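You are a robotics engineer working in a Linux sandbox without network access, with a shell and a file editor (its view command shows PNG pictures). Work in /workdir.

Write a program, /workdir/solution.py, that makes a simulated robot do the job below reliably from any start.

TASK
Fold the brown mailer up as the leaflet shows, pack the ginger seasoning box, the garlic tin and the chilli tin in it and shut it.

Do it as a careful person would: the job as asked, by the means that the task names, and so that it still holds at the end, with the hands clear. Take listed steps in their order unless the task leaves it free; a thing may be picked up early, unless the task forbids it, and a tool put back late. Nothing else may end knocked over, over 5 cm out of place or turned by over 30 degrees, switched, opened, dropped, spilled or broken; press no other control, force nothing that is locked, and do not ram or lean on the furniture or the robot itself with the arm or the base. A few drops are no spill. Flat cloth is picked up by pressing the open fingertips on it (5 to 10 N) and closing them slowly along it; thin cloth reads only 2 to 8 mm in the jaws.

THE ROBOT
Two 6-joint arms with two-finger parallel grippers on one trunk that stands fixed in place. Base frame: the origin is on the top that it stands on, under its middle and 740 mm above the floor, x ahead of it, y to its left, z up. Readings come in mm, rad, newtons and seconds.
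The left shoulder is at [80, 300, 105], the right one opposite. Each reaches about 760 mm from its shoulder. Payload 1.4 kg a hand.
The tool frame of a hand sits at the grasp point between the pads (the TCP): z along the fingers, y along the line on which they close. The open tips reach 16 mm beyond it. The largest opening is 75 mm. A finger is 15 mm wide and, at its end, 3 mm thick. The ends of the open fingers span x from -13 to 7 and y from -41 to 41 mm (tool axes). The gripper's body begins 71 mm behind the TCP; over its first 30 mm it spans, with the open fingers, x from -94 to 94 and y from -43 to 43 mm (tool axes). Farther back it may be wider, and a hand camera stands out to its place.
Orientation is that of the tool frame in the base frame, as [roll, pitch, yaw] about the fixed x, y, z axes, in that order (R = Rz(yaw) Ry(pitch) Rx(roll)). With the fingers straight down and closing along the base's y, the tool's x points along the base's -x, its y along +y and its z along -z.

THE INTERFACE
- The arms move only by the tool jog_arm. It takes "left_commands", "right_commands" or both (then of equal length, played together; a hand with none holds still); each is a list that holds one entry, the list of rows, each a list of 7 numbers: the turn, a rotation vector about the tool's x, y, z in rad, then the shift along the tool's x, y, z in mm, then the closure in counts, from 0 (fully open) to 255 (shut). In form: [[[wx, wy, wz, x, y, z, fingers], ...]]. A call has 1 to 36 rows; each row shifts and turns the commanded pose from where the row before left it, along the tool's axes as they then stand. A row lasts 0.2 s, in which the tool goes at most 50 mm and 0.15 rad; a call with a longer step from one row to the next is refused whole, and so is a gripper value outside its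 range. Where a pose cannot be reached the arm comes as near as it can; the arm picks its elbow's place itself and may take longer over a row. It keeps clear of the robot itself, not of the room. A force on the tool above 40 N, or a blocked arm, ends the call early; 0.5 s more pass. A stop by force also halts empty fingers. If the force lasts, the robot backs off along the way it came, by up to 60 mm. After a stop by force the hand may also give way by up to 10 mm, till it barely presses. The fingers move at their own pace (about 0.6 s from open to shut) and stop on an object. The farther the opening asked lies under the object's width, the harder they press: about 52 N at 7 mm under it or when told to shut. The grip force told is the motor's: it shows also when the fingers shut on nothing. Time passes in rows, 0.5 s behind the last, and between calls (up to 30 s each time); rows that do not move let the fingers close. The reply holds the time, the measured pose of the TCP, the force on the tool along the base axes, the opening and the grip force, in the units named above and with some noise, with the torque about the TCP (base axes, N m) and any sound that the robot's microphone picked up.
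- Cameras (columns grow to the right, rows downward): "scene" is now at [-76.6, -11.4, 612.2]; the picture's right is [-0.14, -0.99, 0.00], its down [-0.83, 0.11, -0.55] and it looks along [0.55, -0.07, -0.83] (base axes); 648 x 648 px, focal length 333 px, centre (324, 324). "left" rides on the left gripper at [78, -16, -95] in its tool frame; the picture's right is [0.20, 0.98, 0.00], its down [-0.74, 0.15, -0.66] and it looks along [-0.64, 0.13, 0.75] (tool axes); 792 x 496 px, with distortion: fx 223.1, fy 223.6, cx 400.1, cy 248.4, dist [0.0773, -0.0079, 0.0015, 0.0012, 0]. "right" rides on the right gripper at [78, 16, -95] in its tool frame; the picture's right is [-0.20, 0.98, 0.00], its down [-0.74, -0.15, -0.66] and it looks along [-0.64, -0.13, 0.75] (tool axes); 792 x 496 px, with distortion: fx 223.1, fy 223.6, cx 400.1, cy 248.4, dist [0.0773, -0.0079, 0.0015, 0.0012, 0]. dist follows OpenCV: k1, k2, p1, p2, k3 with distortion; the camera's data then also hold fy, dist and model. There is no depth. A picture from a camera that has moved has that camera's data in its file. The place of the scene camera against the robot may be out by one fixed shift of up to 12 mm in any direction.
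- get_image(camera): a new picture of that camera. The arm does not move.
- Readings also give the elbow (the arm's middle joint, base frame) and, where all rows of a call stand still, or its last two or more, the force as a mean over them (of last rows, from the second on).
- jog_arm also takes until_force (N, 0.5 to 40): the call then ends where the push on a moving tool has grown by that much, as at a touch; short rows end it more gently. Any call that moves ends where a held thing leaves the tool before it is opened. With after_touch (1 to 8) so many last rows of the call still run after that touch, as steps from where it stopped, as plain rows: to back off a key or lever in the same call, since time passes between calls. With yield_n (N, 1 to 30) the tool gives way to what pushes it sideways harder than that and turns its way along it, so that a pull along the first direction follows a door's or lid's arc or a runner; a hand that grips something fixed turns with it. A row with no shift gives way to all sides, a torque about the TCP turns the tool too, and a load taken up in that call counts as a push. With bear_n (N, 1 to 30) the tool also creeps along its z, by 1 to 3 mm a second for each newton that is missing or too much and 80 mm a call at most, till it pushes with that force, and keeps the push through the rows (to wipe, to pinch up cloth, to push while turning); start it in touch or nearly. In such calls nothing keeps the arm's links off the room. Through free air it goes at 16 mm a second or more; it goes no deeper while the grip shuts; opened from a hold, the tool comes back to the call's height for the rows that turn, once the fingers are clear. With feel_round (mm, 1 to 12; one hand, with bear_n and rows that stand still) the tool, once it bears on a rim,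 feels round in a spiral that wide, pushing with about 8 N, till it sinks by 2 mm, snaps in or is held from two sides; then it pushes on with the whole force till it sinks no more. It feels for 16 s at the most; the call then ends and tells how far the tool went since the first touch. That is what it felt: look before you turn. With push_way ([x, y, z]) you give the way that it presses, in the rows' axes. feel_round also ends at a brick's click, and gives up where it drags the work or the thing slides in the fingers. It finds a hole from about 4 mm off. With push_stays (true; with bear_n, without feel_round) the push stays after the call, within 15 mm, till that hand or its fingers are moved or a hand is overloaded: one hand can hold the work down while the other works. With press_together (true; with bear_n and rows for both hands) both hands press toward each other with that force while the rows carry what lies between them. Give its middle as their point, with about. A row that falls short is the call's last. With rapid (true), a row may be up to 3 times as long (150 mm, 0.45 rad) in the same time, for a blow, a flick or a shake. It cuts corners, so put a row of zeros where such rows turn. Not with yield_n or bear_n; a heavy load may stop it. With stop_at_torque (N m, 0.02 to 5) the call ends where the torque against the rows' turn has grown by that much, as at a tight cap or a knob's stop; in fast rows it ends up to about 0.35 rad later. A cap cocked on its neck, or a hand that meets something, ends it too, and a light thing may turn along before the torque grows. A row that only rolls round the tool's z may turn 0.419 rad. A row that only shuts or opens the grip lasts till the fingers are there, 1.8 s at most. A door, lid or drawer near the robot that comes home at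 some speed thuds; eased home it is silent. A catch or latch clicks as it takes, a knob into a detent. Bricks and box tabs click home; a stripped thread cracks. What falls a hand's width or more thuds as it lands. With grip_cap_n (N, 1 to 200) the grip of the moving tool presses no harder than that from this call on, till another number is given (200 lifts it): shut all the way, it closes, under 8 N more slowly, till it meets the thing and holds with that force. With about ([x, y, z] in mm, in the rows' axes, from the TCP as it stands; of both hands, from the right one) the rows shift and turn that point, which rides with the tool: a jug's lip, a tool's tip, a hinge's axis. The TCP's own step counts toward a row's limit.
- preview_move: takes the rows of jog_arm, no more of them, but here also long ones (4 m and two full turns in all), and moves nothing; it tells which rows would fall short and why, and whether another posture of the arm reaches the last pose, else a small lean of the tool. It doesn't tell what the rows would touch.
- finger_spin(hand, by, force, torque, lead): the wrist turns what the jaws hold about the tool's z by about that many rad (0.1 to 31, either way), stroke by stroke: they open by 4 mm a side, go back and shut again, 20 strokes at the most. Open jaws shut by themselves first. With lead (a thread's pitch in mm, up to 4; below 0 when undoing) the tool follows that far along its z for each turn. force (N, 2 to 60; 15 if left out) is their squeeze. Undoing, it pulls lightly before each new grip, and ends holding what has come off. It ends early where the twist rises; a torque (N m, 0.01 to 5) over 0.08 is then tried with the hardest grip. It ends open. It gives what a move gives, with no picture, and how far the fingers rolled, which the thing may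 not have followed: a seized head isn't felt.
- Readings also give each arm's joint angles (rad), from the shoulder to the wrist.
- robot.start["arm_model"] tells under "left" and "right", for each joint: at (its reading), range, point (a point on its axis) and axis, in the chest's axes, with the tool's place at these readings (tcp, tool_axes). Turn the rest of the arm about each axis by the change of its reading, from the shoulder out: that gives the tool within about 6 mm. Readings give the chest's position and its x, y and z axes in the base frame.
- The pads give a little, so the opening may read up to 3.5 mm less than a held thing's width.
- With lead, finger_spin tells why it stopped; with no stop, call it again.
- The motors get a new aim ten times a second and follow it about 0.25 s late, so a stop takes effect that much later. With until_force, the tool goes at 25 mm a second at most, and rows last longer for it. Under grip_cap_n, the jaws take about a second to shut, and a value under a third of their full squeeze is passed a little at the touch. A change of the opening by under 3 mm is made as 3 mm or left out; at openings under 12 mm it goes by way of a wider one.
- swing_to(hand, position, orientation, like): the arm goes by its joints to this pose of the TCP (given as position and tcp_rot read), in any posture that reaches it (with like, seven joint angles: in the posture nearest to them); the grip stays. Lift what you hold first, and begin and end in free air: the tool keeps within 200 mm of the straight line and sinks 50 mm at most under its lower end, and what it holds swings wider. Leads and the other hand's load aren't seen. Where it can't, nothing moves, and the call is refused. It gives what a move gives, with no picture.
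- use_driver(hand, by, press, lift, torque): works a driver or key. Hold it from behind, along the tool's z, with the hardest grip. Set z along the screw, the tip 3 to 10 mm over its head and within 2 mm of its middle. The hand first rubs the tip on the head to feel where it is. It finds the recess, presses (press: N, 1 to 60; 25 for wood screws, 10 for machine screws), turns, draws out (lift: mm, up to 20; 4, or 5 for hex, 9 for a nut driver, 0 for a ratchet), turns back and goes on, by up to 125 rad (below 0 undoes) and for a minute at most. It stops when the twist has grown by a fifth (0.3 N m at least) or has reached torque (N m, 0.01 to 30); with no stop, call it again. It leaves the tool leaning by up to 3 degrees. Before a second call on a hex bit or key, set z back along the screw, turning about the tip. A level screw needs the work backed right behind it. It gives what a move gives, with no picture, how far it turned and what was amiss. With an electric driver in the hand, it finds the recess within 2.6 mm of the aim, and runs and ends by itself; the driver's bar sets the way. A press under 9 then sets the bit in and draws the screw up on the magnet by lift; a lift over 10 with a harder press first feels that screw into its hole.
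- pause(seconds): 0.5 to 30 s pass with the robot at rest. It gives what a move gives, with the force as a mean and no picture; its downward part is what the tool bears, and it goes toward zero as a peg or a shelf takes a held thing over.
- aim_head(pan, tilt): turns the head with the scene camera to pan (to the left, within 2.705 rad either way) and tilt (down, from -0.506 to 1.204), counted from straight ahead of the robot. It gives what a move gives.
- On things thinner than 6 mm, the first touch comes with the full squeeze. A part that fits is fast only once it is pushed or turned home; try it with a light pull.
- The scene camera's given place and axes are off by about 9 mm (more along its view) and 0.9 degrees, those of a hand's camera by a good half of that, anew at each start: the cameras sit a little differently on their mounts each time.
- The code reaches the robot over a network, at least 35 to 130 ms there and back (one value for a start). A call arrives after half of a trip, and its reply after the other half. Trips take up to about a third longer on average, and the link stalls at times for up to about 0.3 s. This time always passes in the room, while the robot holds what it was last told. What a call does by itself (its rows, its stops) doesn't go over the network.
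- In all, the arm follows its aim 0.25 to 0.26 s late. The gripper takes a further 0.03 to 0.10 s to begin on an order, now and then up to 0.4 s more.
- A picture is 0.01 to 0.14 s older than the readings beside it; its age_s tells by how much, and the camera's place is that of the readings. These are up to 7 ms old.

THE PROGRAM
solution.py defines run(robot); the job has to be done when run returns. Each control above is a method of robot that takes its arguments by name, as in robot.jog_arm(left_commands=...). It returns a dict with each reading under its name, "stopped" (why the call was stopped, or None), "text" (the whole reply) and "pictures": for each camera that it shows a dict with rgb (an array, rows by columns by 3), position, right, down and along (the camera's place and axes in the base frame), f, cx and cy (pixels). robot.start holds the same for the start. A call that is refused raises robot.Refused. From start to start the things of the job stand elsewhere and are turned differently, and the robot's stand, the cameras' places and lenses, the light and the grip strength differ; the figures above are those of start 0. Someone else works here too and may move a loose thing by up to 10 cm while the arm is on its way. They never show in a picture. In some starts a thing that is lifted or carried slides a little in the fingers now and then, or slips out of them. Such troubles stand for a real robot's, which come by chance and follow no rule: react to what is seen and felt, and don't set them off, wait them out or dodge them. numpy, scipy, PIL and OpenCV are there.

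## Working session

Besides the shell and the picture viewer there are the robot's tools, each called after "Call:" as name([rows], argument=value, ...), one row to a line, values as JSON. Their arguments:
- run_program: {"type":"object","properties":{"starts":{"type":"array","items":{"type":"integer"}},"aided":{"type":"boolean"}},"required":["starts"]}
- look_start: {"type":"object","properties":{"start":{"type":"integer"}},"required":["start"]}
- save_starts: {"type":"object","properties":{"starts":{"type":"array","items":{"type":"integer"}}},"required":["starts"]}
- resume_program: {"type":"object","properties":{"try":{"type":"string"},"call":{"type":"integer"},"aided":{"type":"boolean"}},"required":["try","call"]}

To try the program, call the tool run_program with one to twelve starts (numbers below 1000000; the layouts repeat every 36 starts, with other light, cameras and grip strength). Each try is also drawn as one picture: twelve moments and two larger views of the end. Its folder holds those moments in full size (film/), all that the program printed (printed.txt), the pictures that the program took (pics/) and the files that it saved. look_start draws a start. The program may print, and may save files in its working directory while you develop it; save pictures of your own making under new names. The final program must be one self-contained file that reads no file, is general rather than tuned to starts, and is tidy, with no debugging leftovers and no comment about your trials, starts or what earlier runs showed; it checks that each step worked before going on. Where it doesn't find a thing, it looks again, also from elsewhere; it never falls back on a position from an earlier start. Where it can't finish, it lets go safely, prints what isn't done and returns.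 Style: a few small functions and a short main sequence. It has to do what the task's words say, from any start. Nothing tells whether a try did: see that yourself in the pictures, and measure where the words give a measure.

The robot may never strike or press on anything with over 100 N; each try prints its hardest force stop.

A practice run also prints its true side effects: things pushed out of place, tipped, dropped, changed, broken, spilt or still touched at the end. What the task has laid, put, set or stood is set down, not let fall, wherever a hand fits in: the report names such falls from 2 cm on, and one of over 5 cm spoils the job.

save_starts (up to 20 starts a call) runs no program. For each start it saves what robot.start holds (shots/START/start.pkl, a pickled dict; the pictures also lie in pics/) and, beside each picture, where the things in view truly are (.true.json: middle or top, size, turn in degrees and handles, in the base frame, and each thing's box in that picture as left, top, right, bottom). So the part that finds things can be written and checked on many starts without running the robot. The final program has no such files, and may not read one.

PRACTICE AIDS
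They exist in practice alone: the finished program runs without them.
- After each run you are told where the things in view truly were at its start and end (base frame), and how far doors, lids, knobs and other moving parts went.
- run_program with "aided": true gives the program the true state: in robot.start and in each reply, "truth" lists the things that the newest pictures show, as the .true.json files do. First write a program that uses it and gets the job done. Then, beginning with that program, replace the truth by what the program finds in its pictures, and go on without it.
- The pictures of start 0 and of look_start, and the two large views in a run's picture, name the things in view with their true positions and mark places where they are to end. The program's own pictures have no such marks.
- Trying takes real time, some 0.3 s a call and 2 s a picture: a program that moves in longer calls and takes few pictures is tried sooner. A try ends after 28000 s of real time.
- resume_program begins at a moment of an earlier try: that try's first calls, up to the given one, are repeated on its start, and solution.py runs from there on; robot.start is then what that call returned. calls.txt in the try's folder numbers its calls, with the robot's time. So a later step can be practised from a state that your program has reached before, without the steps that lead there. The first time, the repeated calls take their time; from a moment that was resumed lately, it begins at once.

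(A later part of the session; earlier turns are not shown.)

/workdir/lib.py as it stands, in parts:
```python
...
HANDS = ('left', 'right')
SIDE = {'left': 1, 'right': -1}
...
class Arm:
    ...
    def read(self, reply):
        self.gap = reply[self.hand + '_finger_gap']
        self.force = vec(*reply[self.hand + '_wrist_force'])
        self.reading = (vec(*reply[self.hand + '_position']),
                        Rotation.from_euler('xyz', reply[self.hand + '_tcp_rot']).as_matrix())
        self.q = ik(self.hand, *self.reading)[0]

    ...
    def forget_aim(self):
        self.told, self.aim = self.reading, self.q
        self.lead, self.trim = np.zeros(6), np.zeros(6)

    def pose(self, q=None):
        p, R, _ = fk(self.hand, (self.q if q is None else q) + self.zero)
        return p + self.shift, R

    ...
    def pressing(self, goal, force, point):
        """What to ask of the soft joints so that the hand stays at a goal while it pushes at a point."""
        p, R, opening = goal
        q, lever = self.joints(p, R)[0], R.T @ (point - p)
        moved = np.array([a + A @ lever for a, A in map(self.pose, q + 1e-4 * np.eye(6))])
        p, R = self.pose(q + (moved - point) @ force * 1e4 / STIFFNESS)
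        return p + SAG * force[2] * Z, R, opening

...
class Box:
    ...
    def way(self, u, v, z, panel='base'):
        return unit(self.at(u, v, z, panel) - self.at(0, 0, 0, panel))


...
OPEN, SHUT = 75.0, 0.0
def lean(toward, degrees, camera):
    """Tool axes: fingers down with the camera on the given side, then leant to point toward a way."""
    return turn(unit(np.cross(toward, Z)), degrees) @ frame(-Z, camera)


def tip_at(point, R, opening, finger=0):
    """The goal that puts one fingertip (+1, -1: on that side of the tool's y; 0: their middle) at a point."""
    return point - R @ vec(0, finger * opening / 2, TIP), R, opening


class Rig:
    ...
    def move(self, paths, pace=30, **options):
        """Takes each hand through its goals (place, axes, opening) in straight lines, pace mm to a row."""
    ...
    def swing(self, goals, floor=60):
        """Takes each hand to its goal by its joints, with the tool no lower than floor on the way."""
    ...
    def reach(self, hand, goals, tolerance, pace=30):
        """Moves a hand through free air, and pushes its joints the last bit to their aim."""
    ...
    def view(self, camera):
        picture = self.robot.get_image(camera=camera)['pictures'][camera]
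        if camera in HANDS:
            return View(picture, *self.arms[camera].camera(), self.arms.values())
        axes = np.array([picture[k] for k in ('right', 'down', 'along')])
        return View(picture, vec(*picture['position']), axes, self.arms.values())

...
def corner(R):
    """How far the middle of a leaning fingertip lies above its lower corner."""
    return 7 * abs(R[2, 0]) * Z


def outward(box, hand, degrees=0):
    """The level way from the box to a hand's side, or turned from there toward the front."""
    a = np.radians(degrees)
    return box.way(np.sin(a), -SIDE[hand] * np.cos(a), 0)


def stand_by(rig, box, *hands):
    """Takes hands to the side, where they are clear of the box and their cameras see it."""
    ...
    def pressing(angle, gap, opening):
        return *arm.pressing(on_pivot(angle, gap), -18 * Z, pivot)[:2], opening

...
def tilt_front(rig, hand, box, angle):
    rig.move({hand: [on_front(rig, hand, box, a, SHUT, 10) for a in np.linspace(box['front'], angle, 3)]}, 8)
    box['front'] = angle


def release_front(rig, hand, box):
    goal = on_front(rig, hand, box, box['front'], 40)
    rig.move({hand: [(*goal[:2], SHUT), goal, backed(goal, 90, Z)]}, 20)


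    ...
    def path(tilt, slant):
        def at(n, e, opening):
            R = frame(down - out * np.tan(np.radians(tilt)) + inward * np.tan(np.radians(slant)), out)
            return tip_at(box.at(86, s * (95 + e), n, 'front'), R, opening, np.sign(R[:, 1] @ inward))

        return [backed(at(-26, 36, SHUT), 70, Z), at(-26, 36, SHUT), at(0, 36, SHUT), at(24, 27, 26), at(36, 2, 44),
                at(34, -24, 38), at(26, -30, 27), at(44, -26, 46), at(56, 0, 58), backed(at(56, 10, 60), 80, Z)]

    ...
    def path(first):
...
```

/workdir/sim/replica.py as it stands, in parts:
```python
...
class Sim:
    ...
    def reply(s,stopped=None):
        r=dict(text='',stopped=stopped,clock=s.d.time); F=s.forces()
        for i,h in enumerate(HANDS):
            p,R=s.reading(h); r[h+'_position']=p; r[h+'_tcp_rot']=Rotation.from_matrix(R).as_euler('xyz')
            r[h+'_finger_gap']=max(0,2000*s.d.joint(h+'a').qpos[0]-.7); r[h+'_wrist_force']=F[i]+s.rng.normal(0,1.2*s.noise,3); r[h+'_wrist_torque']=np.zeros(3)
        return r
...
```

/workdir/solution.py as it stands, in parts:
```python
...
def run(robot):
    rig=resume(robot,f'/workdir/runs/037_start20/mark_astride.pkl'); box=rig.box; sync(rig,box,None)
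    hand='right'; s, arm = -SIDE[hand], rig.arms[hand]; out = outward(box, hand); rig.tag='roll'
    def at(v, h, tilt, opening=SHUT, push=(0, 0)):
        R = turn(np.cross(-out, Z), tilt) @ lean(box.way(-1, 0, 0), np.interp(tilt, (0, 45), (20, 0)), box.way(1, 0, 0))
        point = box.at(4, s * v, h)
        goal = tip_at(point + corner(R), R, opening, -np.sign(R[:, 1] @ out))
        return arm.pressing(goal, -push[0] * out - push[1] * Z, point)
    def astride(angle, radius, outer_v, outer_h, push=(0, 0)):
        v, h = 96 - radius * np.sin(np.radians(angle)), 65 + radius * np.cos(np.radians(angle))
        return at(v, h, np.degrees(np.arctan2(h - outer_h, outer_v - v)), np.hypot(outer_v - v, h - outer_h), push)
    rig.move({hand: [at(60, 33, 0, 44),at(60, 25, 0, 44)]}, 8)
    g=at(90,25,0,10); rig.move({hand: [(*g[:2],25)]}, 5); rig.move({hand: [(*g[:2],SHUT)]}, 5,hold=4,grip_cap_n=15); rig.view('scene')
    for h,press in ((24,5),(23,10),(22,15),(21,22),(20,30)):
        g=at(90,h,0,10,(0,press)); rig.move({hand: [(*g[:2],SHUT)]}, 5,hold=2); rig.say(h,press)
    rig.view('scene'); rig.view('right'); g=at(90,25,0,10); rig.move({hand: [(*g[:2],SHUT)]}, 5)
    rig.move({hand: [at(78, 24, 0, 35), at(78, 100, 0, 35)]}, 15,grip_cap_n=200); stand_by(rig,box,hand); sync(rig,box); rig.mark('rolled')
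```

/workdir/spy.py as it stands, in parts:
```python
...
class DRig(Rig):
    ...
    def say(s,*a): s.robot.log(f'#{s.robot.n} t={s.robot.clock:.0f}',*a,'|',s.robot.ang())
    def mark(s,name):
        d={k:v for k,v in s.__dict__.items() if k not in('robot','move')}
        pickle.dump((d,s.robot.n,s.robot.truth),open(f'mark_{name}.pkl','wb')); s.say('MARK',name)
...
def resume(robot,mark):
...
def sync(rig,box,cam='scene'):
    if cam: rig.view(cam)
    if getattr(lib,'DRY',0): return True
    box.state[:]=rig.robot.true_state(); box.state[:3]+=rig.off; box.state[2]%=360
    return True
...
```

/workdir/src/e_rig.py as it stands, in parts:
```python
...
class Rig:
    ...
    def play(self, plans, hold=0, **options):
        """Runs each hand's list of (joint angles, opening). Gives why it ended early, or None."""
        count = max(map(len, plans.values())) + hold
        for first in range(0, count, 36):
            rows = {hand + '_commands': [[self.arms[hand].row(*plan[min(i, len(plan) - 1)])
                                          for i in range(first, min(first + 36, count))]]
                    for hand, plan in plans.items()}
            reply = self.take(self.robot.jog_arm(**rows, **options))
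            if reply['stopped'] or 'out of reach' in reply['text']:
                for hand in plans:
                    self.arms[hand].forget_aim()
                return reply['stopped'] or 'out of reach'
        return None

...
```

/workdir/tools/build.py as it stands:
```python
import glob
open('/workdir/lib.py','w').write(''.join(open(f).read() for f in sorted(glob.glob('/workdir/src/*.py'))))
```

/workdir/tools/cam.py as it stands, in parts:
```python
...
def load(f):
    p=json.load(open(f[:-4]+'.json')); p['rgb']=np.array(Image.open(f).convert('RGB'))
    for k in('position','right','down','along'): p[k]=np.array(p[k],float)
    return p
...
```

```bash
cd /workdir; cut -c1-210 runs/038_start20/log.txt | sed 's/ li[?=]-[0-9]//; s/ be-.*//'; ls runs/038_start20/v; python3 tools/v.py -k 2 -c 200 120 620 400 -n 2 37_20:206,212 38_20:211
```

```text
#201 roll R(296,-71,29) e(-1,3,1) F(0,0,4) g44  | T(287,8,2)188 fr=89 ba=82 fe+=90 be+=89 ou+=88 to+=79 in+=60
#202 roll R(298,-82,28) e(0,4,1) F(1,2,0) g24  | T(287,8,2)188 fr=89 ba=82 fe+=90 be+=89 ou+=89 to+=78 in+=82
#203 roll R(298,-85,27) e(0,2,0) F(0,0,1) g15  | T(287,8,2)188 fr=89 ba=82 fe+=90 be+=91 ou+=90 to+=75 in+=96
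#205 roll R(297,-85,26) e(3,5,4) F(0,-2,13) g14  | T(287,8,2)188 fr=89 ba=82 fe+=90 be+=91 ou+=90 to+=73 in+=99
#205 t=467 24 5 | T(287,8,2)188 fr=89 ba=82 fe+=90 be+=91 ou+=90 to+=73 in+=99
#206 roll R(297,-85,25) e(6,8,7) F(-2,-2,21) g14  | T(287,8,2)188 fr=89 ba=82 fe+=90 be+=91 ou+=90 to+=73 in+=99
#206 t=469 23 10 | T(287,8,2)188 fr=89 ba=82 fe+=90 be+=91 ou+=90 to+=73 in+=99
#207 roll R(296,-88,17) e(9,8,4) F(0,2,12) g9  | T(287,8,2)188 fr=89 ba=82 fe+=90 be+=90 ou+=90 to+=70 in+=110
#207 t=471 22 15 | T(287,8,2)188 fr=89 ba=82 fe+=90 be+=90 ou+=90 to+=70 in+=110
#208 roll R(295,-89,14) e(14,12,7) F(0,1,16) g9  | T(287,8,2)188 fr=89 ba=83 fe+=90 be+=90 ou+=90 to+=73 in+=108
#208 t=472 21 22 | T(287,8,2)188 fr=89 ba=83 fe+=90 be+=90 ou+=90 to+=73 in+=108
#209 roll R(294,-90,7) e(19,15,7) F(2,2,17) g9  | T(287,8,2)188 fr=89 ba=83 fe+=90 be+=90 ou+=90 to+=74 in+=106
#209 t=474 20 30 | T(287,8,2)188 fr=89 ba=83 fe+=90 be+=90 ou+=90 to+=74 in+=106
#212 roll R(295,-95,23) e(-3,-7,-5) F(0,-2,-2) g9  | T(288,-1,9)187 t4 fr=91 ba=83 fe+=90 be+=90 ou+=90 to+=72 in+=108
#213 roll R(301,-87,103) e(2,1,0) F(0,0,-1) g35  | T(287,0,6)186 t2 fr=89 ba?83 fe+=89 be+=85 ou+=52 to+=44 in+=62
#214 roll R(249,-260,154) e(0,0,0) F(1,1,0) g75  | T(287,0,5)186 t2 fr=89 ba=81 fe+=89 be+?85 ou+?52 to+=44 in+?62
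#215 t=481 MARK rolled | T(287,0,5)186 t2 fr=89 ba=81 fe+=89 be+?85 ou+?52 to+=44 in+?62
0204.pkl
0210.pkl
0211.pkl
0215.pkl
```

View /workdir/out/a.png

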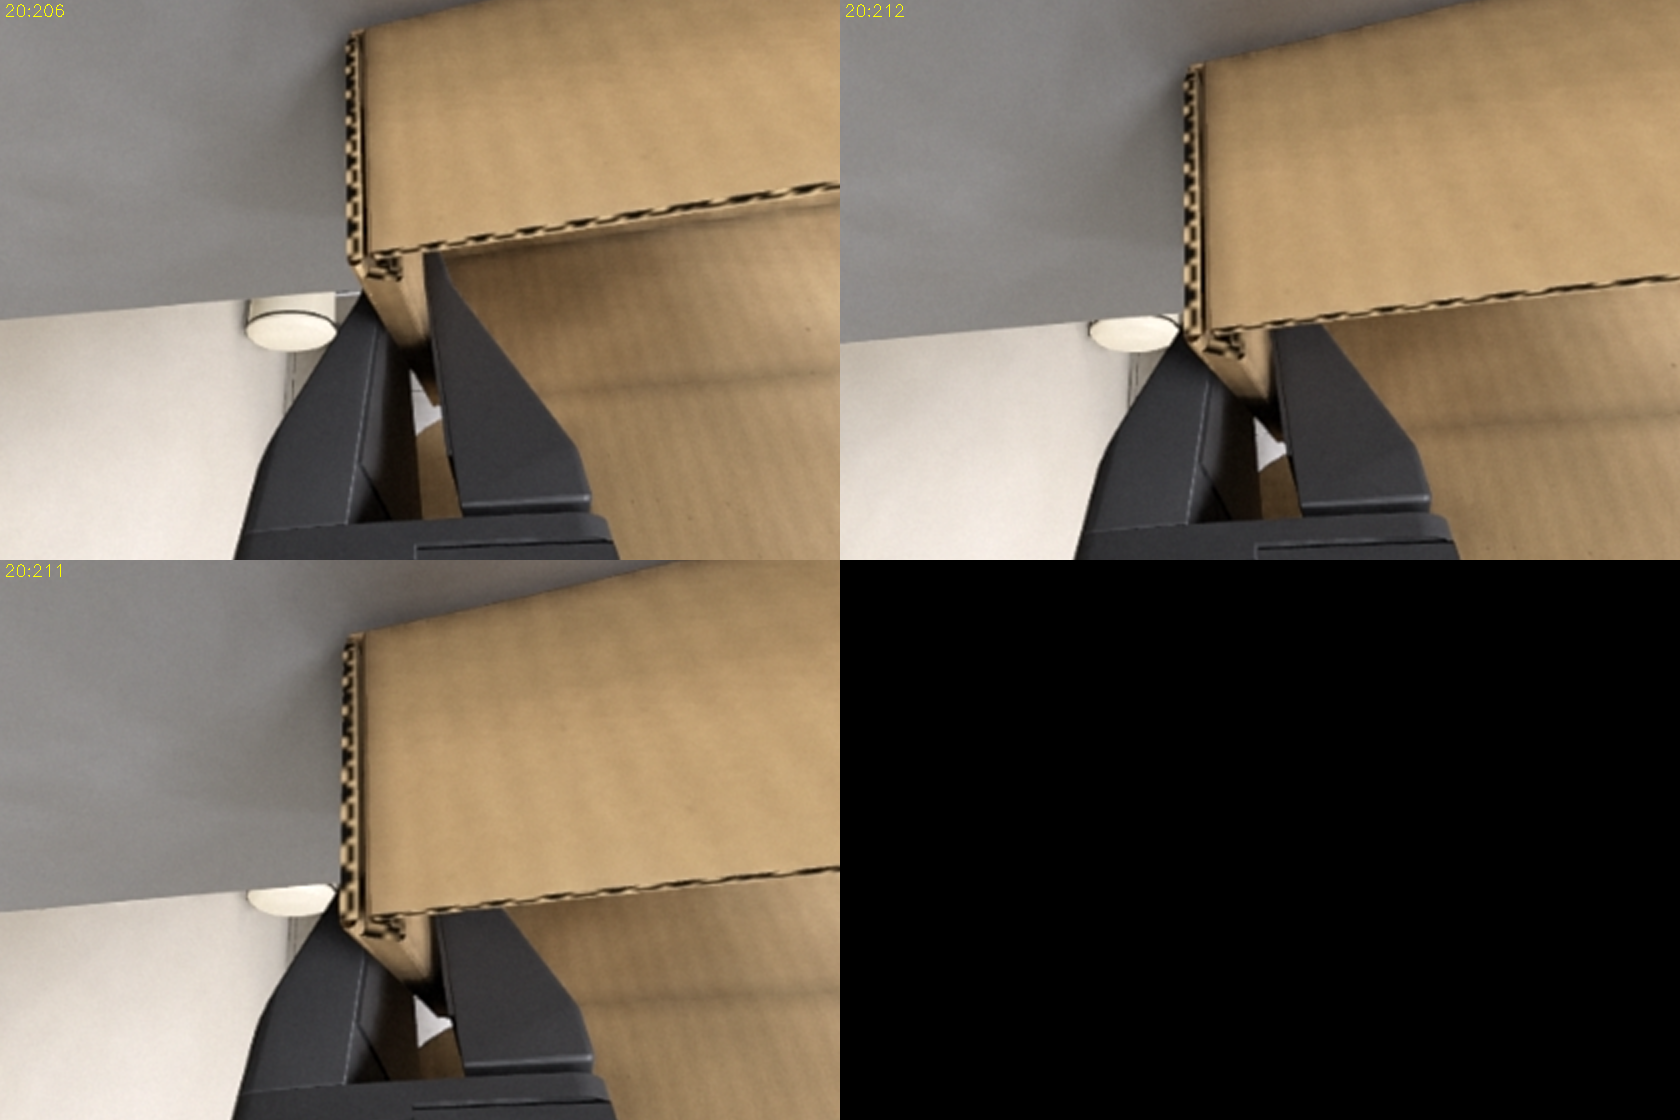

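```bash
cd /workdir
python3 - <<'E'
s=open('solution.py').read()
a=s.index("    rig.move({hand: [at(60, 33, 0, 44)")
s=s[:a]+'''    def clamp(u,h,ln,opening,press=0,v=None):
        R=lean(box.way(-1,0,0),ln,box.way(1,0,0)); point=box.at(u,s*(102-opening/2 if v is None else v),h)
        return arm.pressing(tip_at(point+corner(R),R,opening),-press*Z,box.at(30,s*95,66))
    rig.move({hand: [clamp(4,30,20,40),clamp(-12,26,35,30),clamp(-28,22,50,24)]}, 8); rig.view('scene')
    rig.move({hand: [clamp(-28,22,50,11)]}, 5,hold=3); rig.view('scene')
    for h,press in ((17,0),(12,0),(10,8),(8,14),(6,20)):
        rig.move({hand: [clamp(-28,h,50,11,press)]}, 5,hold=2); rig.say(h,press)
    rig.view('scene'); rig.view('right')
    rig.move({hand: [clamp(-28,6,50,0,20,95)]}, 5,hold=4); rig.say('shut')
    rig.move({hand: [clamp(-28,12,50,30,0,95),clamp(-20,100,40,30,0,95)]}, 15); stand_by(rig,box,hand); sync(rig,box); rig.mark('rolled')
'''
open('solution.py','w').write(s)
E
python3 tools/dry.py 20 | tail -5
```

```text
dry time 23
```

Call:
resume_program(try="037_start20", call=200, aided=true)

```text
start 20: the program ran to its end; ended at 484 s after 15 calls; force stops 3, the hardest at 45 N; side effects: kit box front is still touched; picture: runs/039_start20/film.png
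truly, at the start (base frame, mm): brown mailer middle [246.0, 115.0, 2.0], turned 105.0 degrees; ginger seasoning box middle [297.0, 403.0, 17.0], turned 33.0 degrees; brown mailer inside top [243.0, 114.0, 3.0], turned 105.0 degrees; garlic tin middle [248.0, 478.0, 17.0], turned 33.0 degrees; chilli tin middle [199.0, 553.0, 17.0], turned 33.0 degrees; brown mailer right front ear middle [300.0, 253.0, 2.0], turned to -0.0 degrees (shut 90.0, open 0.0); brown mailer front wall middle [331.0, 137.0, 2.0], turned to 0.0 degrees (shut 90.0, open 0.0); brown mailer right outer wall middle [213.0, 241.0, 2.0], turned to -0.0 degrees (shut 90.0, open 0.0); brown mailer right wall top middle [204.0, 274.0, 2.0], turned to 0.0 degrees (shut 90.0, open 0.0); brown mailer right inner wall middle [196.0, 307.0, 2.0], turned to 0.0 degrees (shut 90.0, open 0.0); white prep board middle [248.0, 478.0, 4.0], turned 33.0 degrees; brown mailer left inner wall middle [297.0, -78.0, 2.0], turned to 0.0 degrees (shut 90.0, open 0.0); brown mailer left wall top middle [288.0, -44.0, 2.0], turned to 0.0 degrees (shut 90.0, open 0.0); brown mailer left front ear middle [361.0, 21.0, 2.0], turned to -0.0 degrees (shut 90.0, open 0.0); brown mailer right back ear middle [132.0, 209.0, 2.0], turned to 0.0 degrees (shut 90.0, open 0.0); brown mailer left outer wall middle [280.0, -11.0, 2.0], turned to -0.0 degrees (shut 90.0, open 0.0)
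truly, at the end (base frame, mm): brown mailer middle [292.0, 10.0, 2.0], turned -82.0 degrees; ginger seasoning box middle [300.0, 404.0, 17.0], turned 34.0 degrees; brown mailer inside top [296.0, 10.0, 3.0], turned -82.0 degrees; garlic tin middle [250.0, 479.0, 17.0], turned 34.0 degrees; chilli tin middle [200.0, 554.0, 17.0], turned 34.0 degrees; brown mailer left front ear middle [219.0, 121.0, 32.0], turned to -0.0 degrees (shut 90.0, open 0.0); brown mailer front wall middle [235.0, 2.0, 33.0], turned to 87.9 degrees (shut 90.0, open 0.0); brown mailer left outer wall middle [275.0, 138.0, 2.0], turned to 0.4 degrees (shut 90.0, open 0.0); brown mailer left wall top middle [270.0, 173.0, 2.0], turned to -0.1 degrees (shut 90.0, open 0.0); brown mailer back wall middle [352.0, 18.0, 33.0], turned to 82.8 degrees (shut 90.0, open 0.0); brown mailer left back ear middle [341.0, 137.0, 31.0], turned to -11.3 degrees (shut 90.0, open 0.0); brown mailer left inner wall middle [265.0, 206.0, 8.0], turned to 11.1 degrees (shut 90.0, open 0.0); brown mailer right front ear middle [273.0, -89.0, 33.0], turned to 89.5 degrees (shut 90.0, open 0.0); brown mailer left lid wing middle [356.0, 130.0, 117.0], turned to -4.1 degrees (shut 90.0, open 0.0); brown mailer lid middle [369.0, 20.0, 117.0], turned to -6.1 degrees (shut 90.0, open 0.0); brown mailer right inner wall middle [305.0, -81.0, 36.0], turned to 104.9 degrees (shut 90.0, open 0.0)
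truly, parts that move: brown mailer right front ear turns from 90 (shut) to 0 (open) degrees: -0 at the start, -0 to 91.3 on the way, 89.5 at the end; brown mailer front wall turns from 90 (shut) to 0 (open) degrees: 0 at the start, 0 to 89 on the way, 87.9 at the end; brown mailer right outer wall turns from 90 (shut) to 0 (open) degrees: -0 at the start, -0 to 90.4 on the way, 89.7 at the end; brown mailer right wall top turns from 90 (shut) to 0 (open) degrees: 0 at the start, 0 to 78.4 on the way, 69.4 at the end; brown mailer right inner wall turns from 90 (shut) to 0 (open) degrees: 0 at the start, 0 to 111.4 on the way, 104.9 at the end; brown mailer left inner wall turns from 90 (shut) to 0 (open) degrees: 0 at the start, 0 to 11.1 on the way, 11.1 at the end; brown mailer left wall top turns from 90 (shut) to 0 (open) degrees: 0 at the start, -0.1 to 0 on the way, -0.1 at the end; brown mailer left front ear turns from 90 (shut) to 0 (open) degrees: -0 at the start, -0 to -0 on the way, -0 at the end
```

```bash
cd /workdir; cut -c1-250 runs/039_start20/log.txt | sed 's/ li[?=]-[0-9]//; s/ be-.*//'; ls runs/039_start20/v; python3 tools/v.py -k 3 -c 240 170 520 420 -n 2 39_20:202,210,215
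```

```text
#201 roll R(323,-78,23) e(-6,-1,-4) F(0,1,2) g24  | T(287,9,2)188 fr=89 ba=82 fe+=90 be+=89 ou+=89 to+=78 in+=85
#203 roll R(326,-82,24) e(-4,1,-3) F(0,-1,0) g12 STOP stopped in row 3 (right hand): the held thing left the tool; | T(288,9,2)188 fr=89 ba=83 fe+=90 be+=90 ou+=90 to+=69 in+=108
#205 roll R(331,-84,22) e(0,0,-1) F(0,3,0) g9  | T(290,9,2)188 fr=89 ba=82 fe+=90 be+=90 ou+=90 to+=69 in+=111
#205 t=469 17 0 | T(290,9,2)188 fr=89 ba=82 fe+=90 be+=90 ou+=90 to+=69 in+=111
#206 roll R(331,-83,20) e(1,1,2) F(-3,-2,10) g11  | T(290,9,2)188 fr=88 ba=82 fe+=91 be+=90 ou+=90 to+=69 in+=108
#206 t=470 12 0 | T(290,9,2)188 fr=88 ba=82 fe+=91 be+=90 ou+=90 to+=69 in+=108
#207 roll R(331,-84,15) e(9,7,12) F(-6,-3,25) g11  | T(291,9,2)188 fr=88 ba=82 fe+=90 be+=90 ou+=90 to+=70 in+=108
#207 t=472 10 8 | T(291,9,2)188 fr=88 ba=82 fe+=90 be+=90 ou+=90 to+=70 in+=108
#208 roll R(332,-83,20) e(18,14,27) F(-8,-4,20) g11 STOP stopped in row 6 (right hand): the force on the tool passed  | T(291,9,2)188 fr=88 ba=82 fe+=90 be+=90 ou+=90 to+=70 in+=109
#208 t=474 8 14 | T(291,9,2)188 fr=88 ba=82 fe+=90 be+=90 ou+=90 to+=70 in+=109
#209 roll R(333,-82,20) e(25,21,37) F(-8,-5,21) g11 STOP stopped in row 9 (right hand): the force on the tool passed  | T(291,10,2)188 fr=88 ba=82 fe+=90 be+=90 ou+=90 to+=69 in+=109
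#209 t=476 6 20 | T(291,10,2)188 fr=88 ba=82 fe+=90 be+=90 ou+=90 to+=69 in+=109
#212 roll R(333,-82,20) e(26,19,37) F(-6,-4,20) g9 STOP stopped in row 8 (right hand): the force on the tool passed  | T(292,10,2)188 fr=88 ba=82 fe+=90 be+=90 ou+=90 to+?69 in+=108
#212 t=479 shut | T(292,10,2)188 fr=88 ba=82 fe+=90 be+=90 ou+=90 to+?69 in+=108
#213 roll R(323,-81,98) e(1,3,-6) F(-1,-1,0) g30  | T(292,10,2)188 fr=88 ba=83 fe+=90 be+=90 ou+=90 to+?69 in+=105
#214 roll R(250,-260,151) e(0,0,-4) F(-1,0,-1) g75  | T(292,10,2)188 fr=88 ba=83 fe+=90 be+?90 ou+?90 to+?69 in+=105
#215 t=484 MARK rolled | T(292,10,2)188 fr=88 ba=83 fe+=90 be+?90 ou+?90 to+?69 in+=105
0202.pkl
0204.pkl
0210.pkl
0211.pkl
0215.pkl
```

View /workdir/out/a.png

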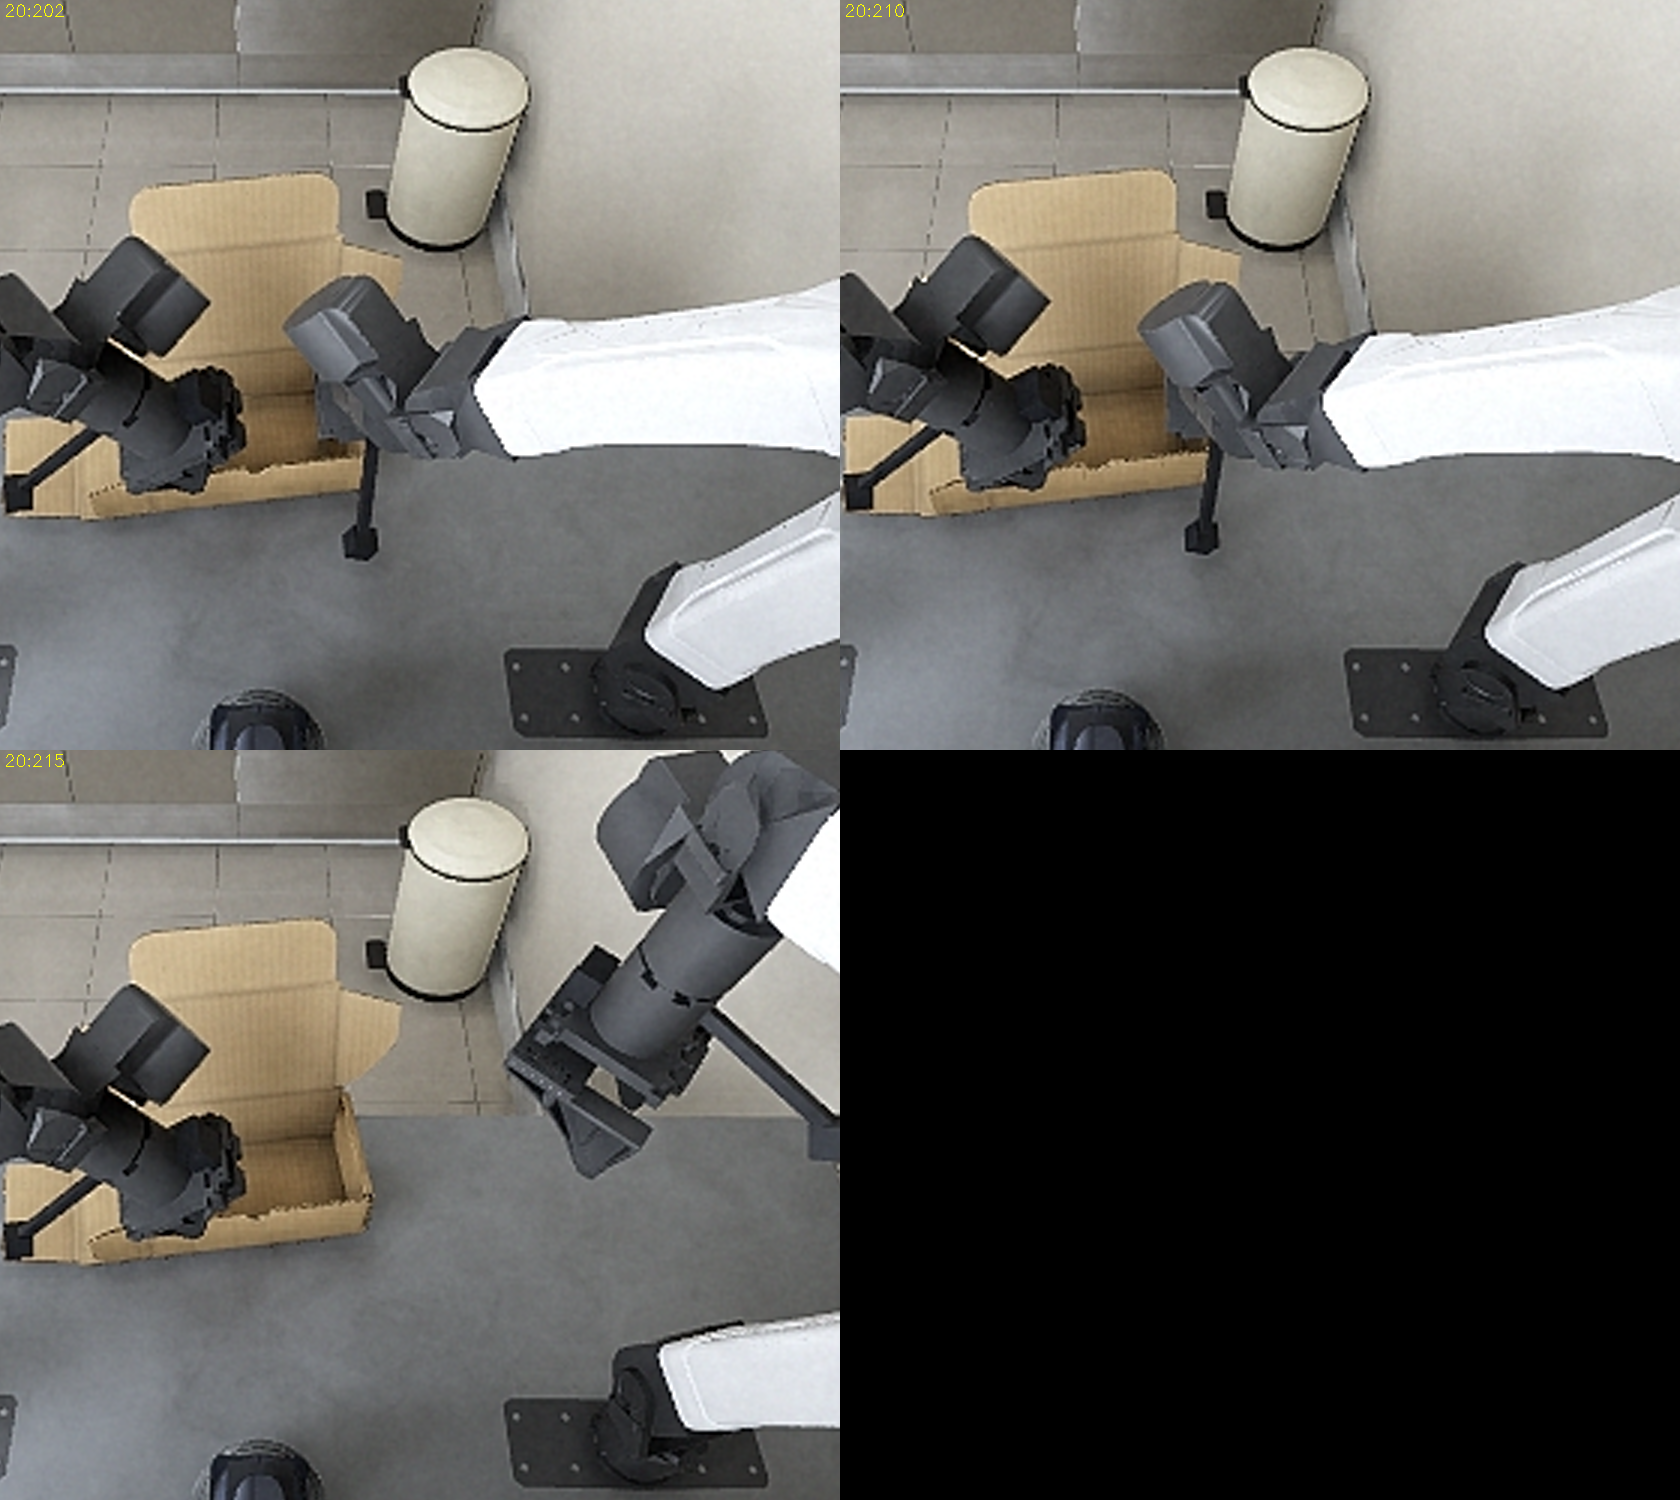

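```bash
cd /workdir; cat > tools/txt.py <<'E'
import sys,pickle,glob; sys.path.insert(0,'/workdir')
import lib
d=glob.glob(f'/workdir/runs/{int(sys.argv[1]):03d}_start*')[0]; f=open(d+'/raw.pkl','rb'); want=sys.argv[2:]
while 1:
    try: n,name,k,r,_=pickle.load(f)
    except EOFError: break
    if str(n) in want: print(n,name,r['text'][:1500]); print([a for a in r])
    elif any(w in r['text'].lower() for w in('click','sound','heard','thud','crack')): print(n,[l for l in r['text'].split('\n') if any(w in l.lower() for w in('click','sound','heard','thud','crack'))])
E
python3 tools/txt.py 39 203 208; python3 tools/txt.py 38; python3 tools/txt.py 37; tail -5 runs/039_start20/printed.txt; cat runs/039_start20/calls.txt | tail -20; ls runs/039_start20/film
```

```text
203 jog_arm clock: 467.2
left_position: [217.9, 59.5, 53.8]
left_tcp_rot: [-3.11, 0.606, 1.773]
left_wrist_force: [-1.4, 1.1, 1.6]
left_wrist_torque: [0.16, -0.06, 0.14]
left_finger_gap: 2.4
left_gripper_force: 58.0
left_joint angles: [0.878, -0.227, 0.0, 2.374, 0.459, 1.271, -0.417]
left_elbow: [35.1, 330.1, 362.1]
right_position: [313.1, -85.9, 34.2]
right_tcp_rot: [-3.112, 0.838, -2.945]
right_wrist_force: [-0.3, -1.0, -0.1]
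right_wrist_torque: [0.04, -0.01, 0.01]
right_finger_gap: 11.5
right_gripper_force: 1.6
right_joint angles: [0.899, -0.094, 0.0, 2.459, 0.089, 2.098, 0.522]
right_elbow: [56.9, -304.0, 367.9]
right joints allow a turn about the tool's z of: [1.571, -1.396]
chest position: [0.0, 0.0, 105.1]
chest axes: [[1.0, 0.0, 0.0], [0.0, 1.0, 0.0], [0.0, 0.0, 1.0]]
head pan, tilt: [0.003, 1.056]
stopped in row 3 (right hand): the held thing left the tool; the commanded pose is now the measured one
['stopped', 'text', 'clock', 'left_position', 'left_tcp_rot', 'left_wrist_force', 'left_wrist_torque', 'left_finger_gap', 'left_gripper_force', 'left_joint angles', 'left_elbow', 'right_position', 'right_tcp_rot', 'right_wrist_force', 'right_wrist_torque', 'right_finger_gap', 'right_gripper_force', 'right_joint angles', 'right_elbow', "right joints allow a turn about the tool's z of", 'chest position', 'chest axes', 'head pan, tilt', 'stopped in row 3 (right hand)', 'truth']
208 jog_arm clock: 474.2
left_position: [220.5, 59.7, 54.0]
left_tcp_rot: [-3.124, 0.608, 1.772]
left_wrist_force: [0.1, 0.8, 0.3]
left_mean force: [0.78, 0.14, -0.09]
left_wrist_torque: [-0.22, -0.09, 0.08]
left_finger_gap: 2.4
left_gripper_force: 57.9
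left_joint angles: [0.876, -0.227, 0.0, 2.374, 0.452, 1.281, -0.419]
left_elbow: [35.1, 330.1, 362.1]
right_position: [319.1, -86.4, 29.5]
right_tcp_rot: [-3.116, 0.881, -2.953]
right_wrist_force: [-8.2, -4.4, 20.5]
right_mean force: [-12.76, -8.09, 37.1]
right_wrist_torque: [-0.04, 1.19, 0.07]
right_finger_gap: 10.7
right_gripper_force: 4.3
right_joint angles: [0.894, -0.08, 0.0, 2.499, -0.007, 2.117, 0.504]
right_elbow: [58.8, -301.0, 368.1]
right joints allow a turn about the tool's z of: [1.571, -1.222]
chest position: [0.0, 0.0, 105.1]
chest axes: [[1.0, 0.0, 0.0002], [0.0, 1.0, -0.0001], [-0.0002, 0.0001, 1.0]]
head pan, tilt: [0.003, 1.056]
stops so far: 1, the hardest at 40 N
stopped in row 6 (right hand): the force on the tool passed its limit at 40 N (the readings are from after the stop); the commanded pose is now the measured one
['stopped', 'text', 'clock', 'left_position', 'left_tcp_rot', 'left_wrist_force', 'left_mean force', 'left_wrist_torque', 'left_finger_gap', 'left_gripper_force', 'left_joint angles', 'left_elbow', 'right_position', 'right_tcp_rot', 'right_wrist_force', 'right_mean force', 'right_wrist_torque', 'right_finger_gap', 'right_gripper_force', 'right_joint angles', 'right_elbow', "right joints allow a turn about the tool's z of", 'chest position', 'chest axes', 'head pan, tilt', 'stops so far', 'stopped in row 6 (right hand)', 'truth']
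196 446.5 s jog_arm
197 450.6 s jog_arm
198 457.7 s jog_arm
199 459.1 s jog_arm
200 459.2 s get_image
201 465.7 s jog_arm
202 465.8 s get_image
203 467.2 s jog_arm
204 467.3 s get_image
205 468.8 s jog_arm
206 470.4 s jog_arm
207 472.4 s jog_arm
208 474.2 s jog_arm
209 476.4 s jog_arm
210 476.6 s get_image
211 476.7 s get_image
212 478.9 s jog_arm
213 481.1 s jog_arm
214 483.8 s jog_arm
215 483.9 s get_image
00_459s.png
01_459s.png
02_459s.png
03_466s.png
04_466s.png
05_467s.png
06_467s.png
07_477s.png
08_477s.png
09_484s.png
10_484s.png
11_484s.png
```

```bash
cd /workdir; cat > solution.py <<'E'
import sys; sys.path.insert(0,'/workdir')
from spy import *
@guarded
def run(robot):
    rig=resume(robot,f'/workdir/runs/039_start20/mark_rolled.pkl'); box=rig.box; sync(rig,box)
    hand='right'; s, arm = -SIDE[hand], rig.arms[hand]; out = outward(box, hand); rig.tag='x'
    release_front(rig,'left',box); stand_by(rig,box,'left'); sync(rig,box); rig.say('released')
    def peek():
        a=rig.arms['left']; R=lean(out,25,-out); rig.swing({'left':tip_at(box.at(15,62,85),R,OPEN)},130); rig.view('left'); stand_by(rig,box,'left')
    peek()
    R=lean(box.way(-1,0,0),20,box.way(1,0,0)); P=box.at(0,94,68)
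    top=lambda f,up=0: arm.pressing(tip_at(P+corner(R)+up*Z,R,SHUT),-f*Z,P)
    rig.swing({hand:top(0,50)},130); rig.reach(hand,[top(0,5)],1.5)
    for f in (4,10,18,26): rig.move({hand:[top(f)]},4,hold=2)
    rig.view('scene'); rig.move({hand:[top(0,50)]}); sync(rig,box); rig.say('pressed')
    cl=lambda h,o: tip_at(box.at(0,95,h)+corner(R),R,o)
    rig.move({hand:[cl(100,36),cl(12,36)]},15); rig.move({hand:[cl(12,SHUT)]},5,hold=5); rig.view('scene'); rig.say('squeezed')
    rig.move({hand:[cl(12,36),cl(110,36)]},15); stand_by(rig,box,hand); sync(rig,box); rig.mark('end'); peek()
E
python3 tools/dry.py 20 | tail -5
```

```text
dry time 38
```

Call:
resume_program(try="039_start20", call=215, aided=true)

```text
start 20: the program ran to its end; ended at 528 s after 28 calls; force stops 3, the hardest at 45 N; side effects: none; picture: runs/040_start20/film.png
truly, at the start (base frame, mm): brown mailer middle [246.0, 115.0, 2.0], turned 105.0 degrees; ginger seasoning box middle [297.0, 403.0, 17.0], turned 33.0 degrees; brown mailer inside top [243.0, 114.0, 3.0], turned 105.0 degrees; garlic tin middle [248.0, 478.0, 17.0], turned 33.0 degrees; chilli tin middle [199.0, 553.0, 17.0], turned 33.0 degrees; brown mailer right front ear middle [300.0, 253.0, 2.0], turned to -0.0 degrees (shut 90.0, open 0.0); brown mailer front wall middle [331.0, 137.0, 2.0], turned to 0.0 degrees (shut 90.0, open 0.0); brown mailer right outer wall middle [213.0, 241.0, 2.0], turned to -0.0 degrees (shut 90.0, open 0.0); brown mailer right wall top middle [204.0, 274.0, 2.0], turned to 0.0 degrees (shut 90.0, open 0.0); brown mailer right inner wall middle [196.0, 307.0, 2.0], turned to 0.0 degrees (shut 90.0, open 0.0); white prep board middle [248.0, 478.0, 4.0], turned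 33.0 degrees; brown mailer left inner wall middle [297.0, -78.0, 2.0], turned to 0.0 degrees (shut 90.0, open 0.0); brown mailer left wall top middle [288.0, -44.0, 2.0], turned to 0.0 degrees (shut 90.0, open 0.0); brown mailer left front ear middle [361.0, 21.0, 2.0], turned to -0.0 degrees (shut 90.0, open 0.0); brown mailer right back ear middle [132.0, 209.0, 2.0], turned to 0.0 degrees (shut 90.0, open 0.0); brown mailer left outer wall middle [280.0, -11.0, 2.0], turned to -0.0 degrees (shut 90.0, open 0.0)
truly, at the end (base frame, mm): brown mailer middle [171.0, -174.0, 2.0], turned -94.0 degrees; ginger seasoning box middle [300.0, 404.0, 17.0], turned 34.0 degrees; brown mailer inside top [175.0, -174.0, 3.0], turned -94.0 degrees; garlic tin middle [250.0, 479.0, 17.0], turned 34.0 degrees; chilli tin middle [200.0, 554.0, 17.0], turned 34.0 degrees; brown mailer right lid wing middle [238.0, -290.0, 118.0], turned to 1.2 degrees (shut 90.0, open 0.0); brown mailer right wall top middle [164.0, -269.0, 66.0], turned to 72.3 degrees (shut 90.0, open 0.0); brown mailer right back ear middle [199.0, -271.0, 34.0], turned to 89.5 degrees (shut 90.0, open 0.0); brown mailer tuck flap middle [265.0, -181.0, 198.0], turned to -1.0 degrees (shut 90.0, open 0.0); brown mailer lid middle [247.0, -180.0, 118.0], turned to -5.8 degrees (shut 90.0, open 0.0); brown mailer right outer wall middle [164.0, -272.0, 33.0], turned to 89.8 degrees (shut 90.0, open 0.0); brown mailer right inner wall middle [164.0, -265.0, 36.0], turned to 106.7 degrees (shut 90.0, open 0.0); brown mailer right front ear middle [129.0, -266.0, 35.0], turned to 89.6 degrees (shut 90.0, open 0.0); brown mailer back wall middle [231.0, -178.0, 33.0], turned to 83.4 degrees (shut 90.0, open 0.0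); brown mailer front wall middle [111.0, -170.0, 33.0], turned to 82.6 degrees (shut 90.0, open 0.0); brown mailer left lid wing middle [257.0, -70.0, 118.0], turned to -6.6 degrees (shut 90.0, open 0.0)
truly, parts that move: brown mailer right front ear turns from 90 (shut) to 0 (open) degrees: -0 at the start, -0 to 91.3 on the way, 89.6 at the end; brown mailer front wall turns from 90 (shut) to 0 (open) degrees: 0 at the start, 0 to 89 on the way, 82.6 at the end; brown mailer right outer wall turns from 90 (shut) to 0 (open) degrees: -0 at the start, -0 to 90.4 on the way, 89.8 at the end; brown mailer right wall top turns from 90 (shut) to 0 (open) degrees: 0 at the start, 0 to 78.4 on the way, 72.3 at the end; brown mailer right inner wall turns from 90 (shut) to 0 (open) degrees: 0 at the start, 0 to 111.4 on the way, 106.7 at the end; brown mailer left inner wall turns from 90 (shut) to 0 (open) degrees: 0 at the start, 0 to 11.1 on the way, 11.1 at the end; brown mailer left wall top turns from 90 (shut) to 0 (open) degrees: 0 at the start, -0.1 to 0 on the way, -0.1 at the end; brown mailer left front ear turns from 90 (shut) to 0 (open) degrees: -0 at the start, -0 to -0 on the way, -0 at the end
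```

```bash
cd /workdir; cut -c1-250 runs/040_start20/log.txt | sed 's/ li[?=]-[0-9]//; s/ be-.*//'; ls runs/040_start20/v;  python3 tools/txt.py 40
```

```text
#217 x L(241,40,143) e(12,-10,12) F(-1,1,-1) g40  | T(302,7,2)190 fr=83 ba=83 fe+=90 be+?90 ou+?90 to+=74 in+?105
#218 x L(260,270,151) e(4,-6,-4) F(1,0,-1) g75  | T(302,7,2)190 fr?83 ba?83 fe+=90 be+?90 ou+=90 to+=74 in+=106
#219 t=489 released | T(302,7,2)190 fr?83 ba?83 fe+=90 be+?90 ou+=90 to+=74 in+=106
#220 x L(312,-67,108) e(12,-8,22) F(-1,3,0) g75  | T(277,-90,2)177 fr=83 ba=83 fe+=90 be+?90 ou+?90 to+=74 in+=106
#222 x L(270,268,153) e(4,-5,-1) F(2,0,1) g75  | T(291,-76,2)176 fr=83 ba?83 fe+=90 be+=90 ou+=90 to+=74 in+=106
#223 x R(319,-87,113) e(-1,0,-7) F(-1,0,1) g0  | T(291,-76,2)176 fr=83 ba=83 fe+=90 be+=90 ou+=90 to+=74 in+=106
#224 x R(317,-88,68) e(-3,-1,-8) F(0,0,0) g0  | T(291,-76,4)176 t2 fr=83 ba=83 fe+=90 be+=90 ou+=90 to+=74 in+=106
#225 x R(320,-87,70) e(0,0,-5) F(1,1,-1) g0  | T(291,-76,4)176 t2 fr=83 ba=83 fe+=90 be+=90 ou+=90 to+=74 in+=106
#226 x R(321,-86,74) e(0,1,-1) F(-1,0,0) g0  | T(291,-76,3)176 t2 fr=83 ba=83 fe+=90 be+=90 ou+=90 to+=74 in+=106
#227 x R(322,-86,76) e(1,1,1) F(1,1,0) g0  | T(291,-76,3)176 t2 fr=83 ba=83 fe+=90 be+=90 ou+=90 to+=74 in+=106
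#228 x R(317,-90,70) e(0,-1,3) F(1,0,0) g0  | T(291,-76,3)176 t1 fr=83 ba=83 fe+=90 be+=90 ou+=90 to+=74 in+=106
#229 x R(311,-92,66) e(-1,0,4) F(-1,0,1) g0  | T(291,-76,2)176 t1 fr=83 ba=83 fe+=90 be+=90 ou+=90 to+=74 in+=106
#230 x R(304,-96,59) e(-2,1,3) F(0,0,0) g0  | T(291,-76,2)176 t1 fr=83 ba=83 fe+=90 be+=90 ou+=90 to+=74 in+=106
#231 x R(298,-100,53) e(-2,0,4) F(0,0,0) g0  | T(291,-76,2)176 fr=83 ba=83 fe+=90 be+=90 ou+=90 to+=74 in+=106
#233 x R(321,-85,125) e(1,1,5) F(0,0,-1) g0  | T(291,-76,2)176 fr=83 ba=83 fe+=90 be+=90 ou+=90 to+=74 in+=106
#234 t=510 pressed | T(291,-76,2)176 fr=83 ba=83 fe+=90 be+=90 ou+=90 to+=74 in+=106
#235 x R(284,-174,17) e(-2,-2,3) F(0,1,1) g36  | T(291,-76,2)176 fr=83 ba=83 fe+=90 be+=90 ou+=90 to+=74 in+=106
#236 x R(287,-172,17) e(1,0,3) F(0,0,2) g8  | T(270,-77,2)190 fr=83 ba=83 fe+=90 be+=90 ou+=90 to+=73 in+=107
#237 t=516 squeezed | T(270,-77,2)190 fr=83 ba=83 fe+=90 be+=90 ou+=90 to+=73 in+=107
#238 x R(287,-171,117) e(0,2,5) F(-1,-2,-2) g36  | T(270,-77,2)190 fr=83 ba=83 fe+=90 be+=90 ou+=90 to+=72 in+=107
#239 x R(253,-346,155) e(-1,0,1) F(0,1,0) g75  | T(270,-77,2)190 fr?83 ba?83 fe+=90 be+=90 ou+=90 to+=72 in+=107
#240 t=521 MARK end | T(270,-77,2)190 fr?83 ba?83 fe+=90 be+=90 ou+=90 to+=72 in+=107
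#241 x L(295,-153,120) e(26,-10,34) F(3,6,4) g75  | T(165,-177,16)172 t15 fr?83 ba=84 fe+?90 be+=90 ou+=90 to+=72 in+=107
#243 x L(247,245,154) e(4,-3,-1) F(1,0,1) g75  | T(171,-174,2)176 fr=83 ba=83 fe+=90 be+=90 ou+=90 to+=72 in+=107
0216.pkl
0219.pkl
0221.pkl
0232.pkl
0234.pkl
0237.pkl
0240.pkl
0242.pkl
```

```bash
cd /workdir
python3 - <<'E'
s=open('src/e_rig.py').read()
s=s.replace("""                for hand in plans:
                    self.arms[hand].forget_aim()
""","""                for hand in HANDS if reply['stopped'] else plans:
                    self.arms[hand].forget_aim()
""")
open('src/e_rig.py','w').write(s)
E
python3 tools/build.py
cat > solution.py <<'E'
import sys; sys.path.insert(0,'/workdir')
from spy import *
@guarded
def run(robot):
    rig=resume(robot,f'/workdir/runs/039_start20/mark_rolled.pkl'); box=rig.box
    for a in rig.arms.values(): a.forget_aim()
    sync(rig,box)
    hand='right'; s, arm = -SIDE[hand], rig.arms[hand]; out = outward(box, hand); rig.tag='x'
    R=lean(box.way(-1,0,0),20,box.way(1,0,0))
    def top(f,up=0,u=0):
        P=box.at(u,94,68); return arm.pressing(tip_at(P+corner(R)+up*Z,R,SHUT),-f*Z,P)
    tilt_front(rig,'left',box,89)
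    rig.swing({hand:top(0,50)},130); rig.reach(hand,[top(0,5)],1.5)
    for f in (4,10,18,26): rig.move({hand:[top(f)]},4,hold=2)
    rig.view('right'); rig.move({hand:[top(0,50)]}); stand_by(rig,box,hand); sync(rig,box); rig.say('pressed')
    cl=lambda h,o,v=95: tip_at(box.at(0,v,h)+corner(R),R,o)
    rig.swing({hand:cl(110,36)},130); rig.move({hand:[cl(12,36)]},15); rig.move({hand:[cl(12,SHUT)]},5,hold=5); rig.view('scene'); rig.say('squeezed')
    rig.move({hand:[cl(12,36),cl(110,36)]},15); stand_by(rig,box,hand); sync(rig,box); rig.say('free')
    rig.swing({hand:top(0,50)},130); rig.reach(hand,[top(0,5)],1.5)
    for f in (10,26): rig.move({hand:[top(f)]},4,hold=2)
    rig.move({hand:[top(0,50)]}); stand_by(rig,box,hand); sync(rig,box); rig.say('pressed')
    release_front(rig,'left',box); stand_by(rig,box,'left'); sync(rig,box); rig.mark('end')
E
python3 tools/dry.py 20 | tail -5
```

```text
dry time 47
```

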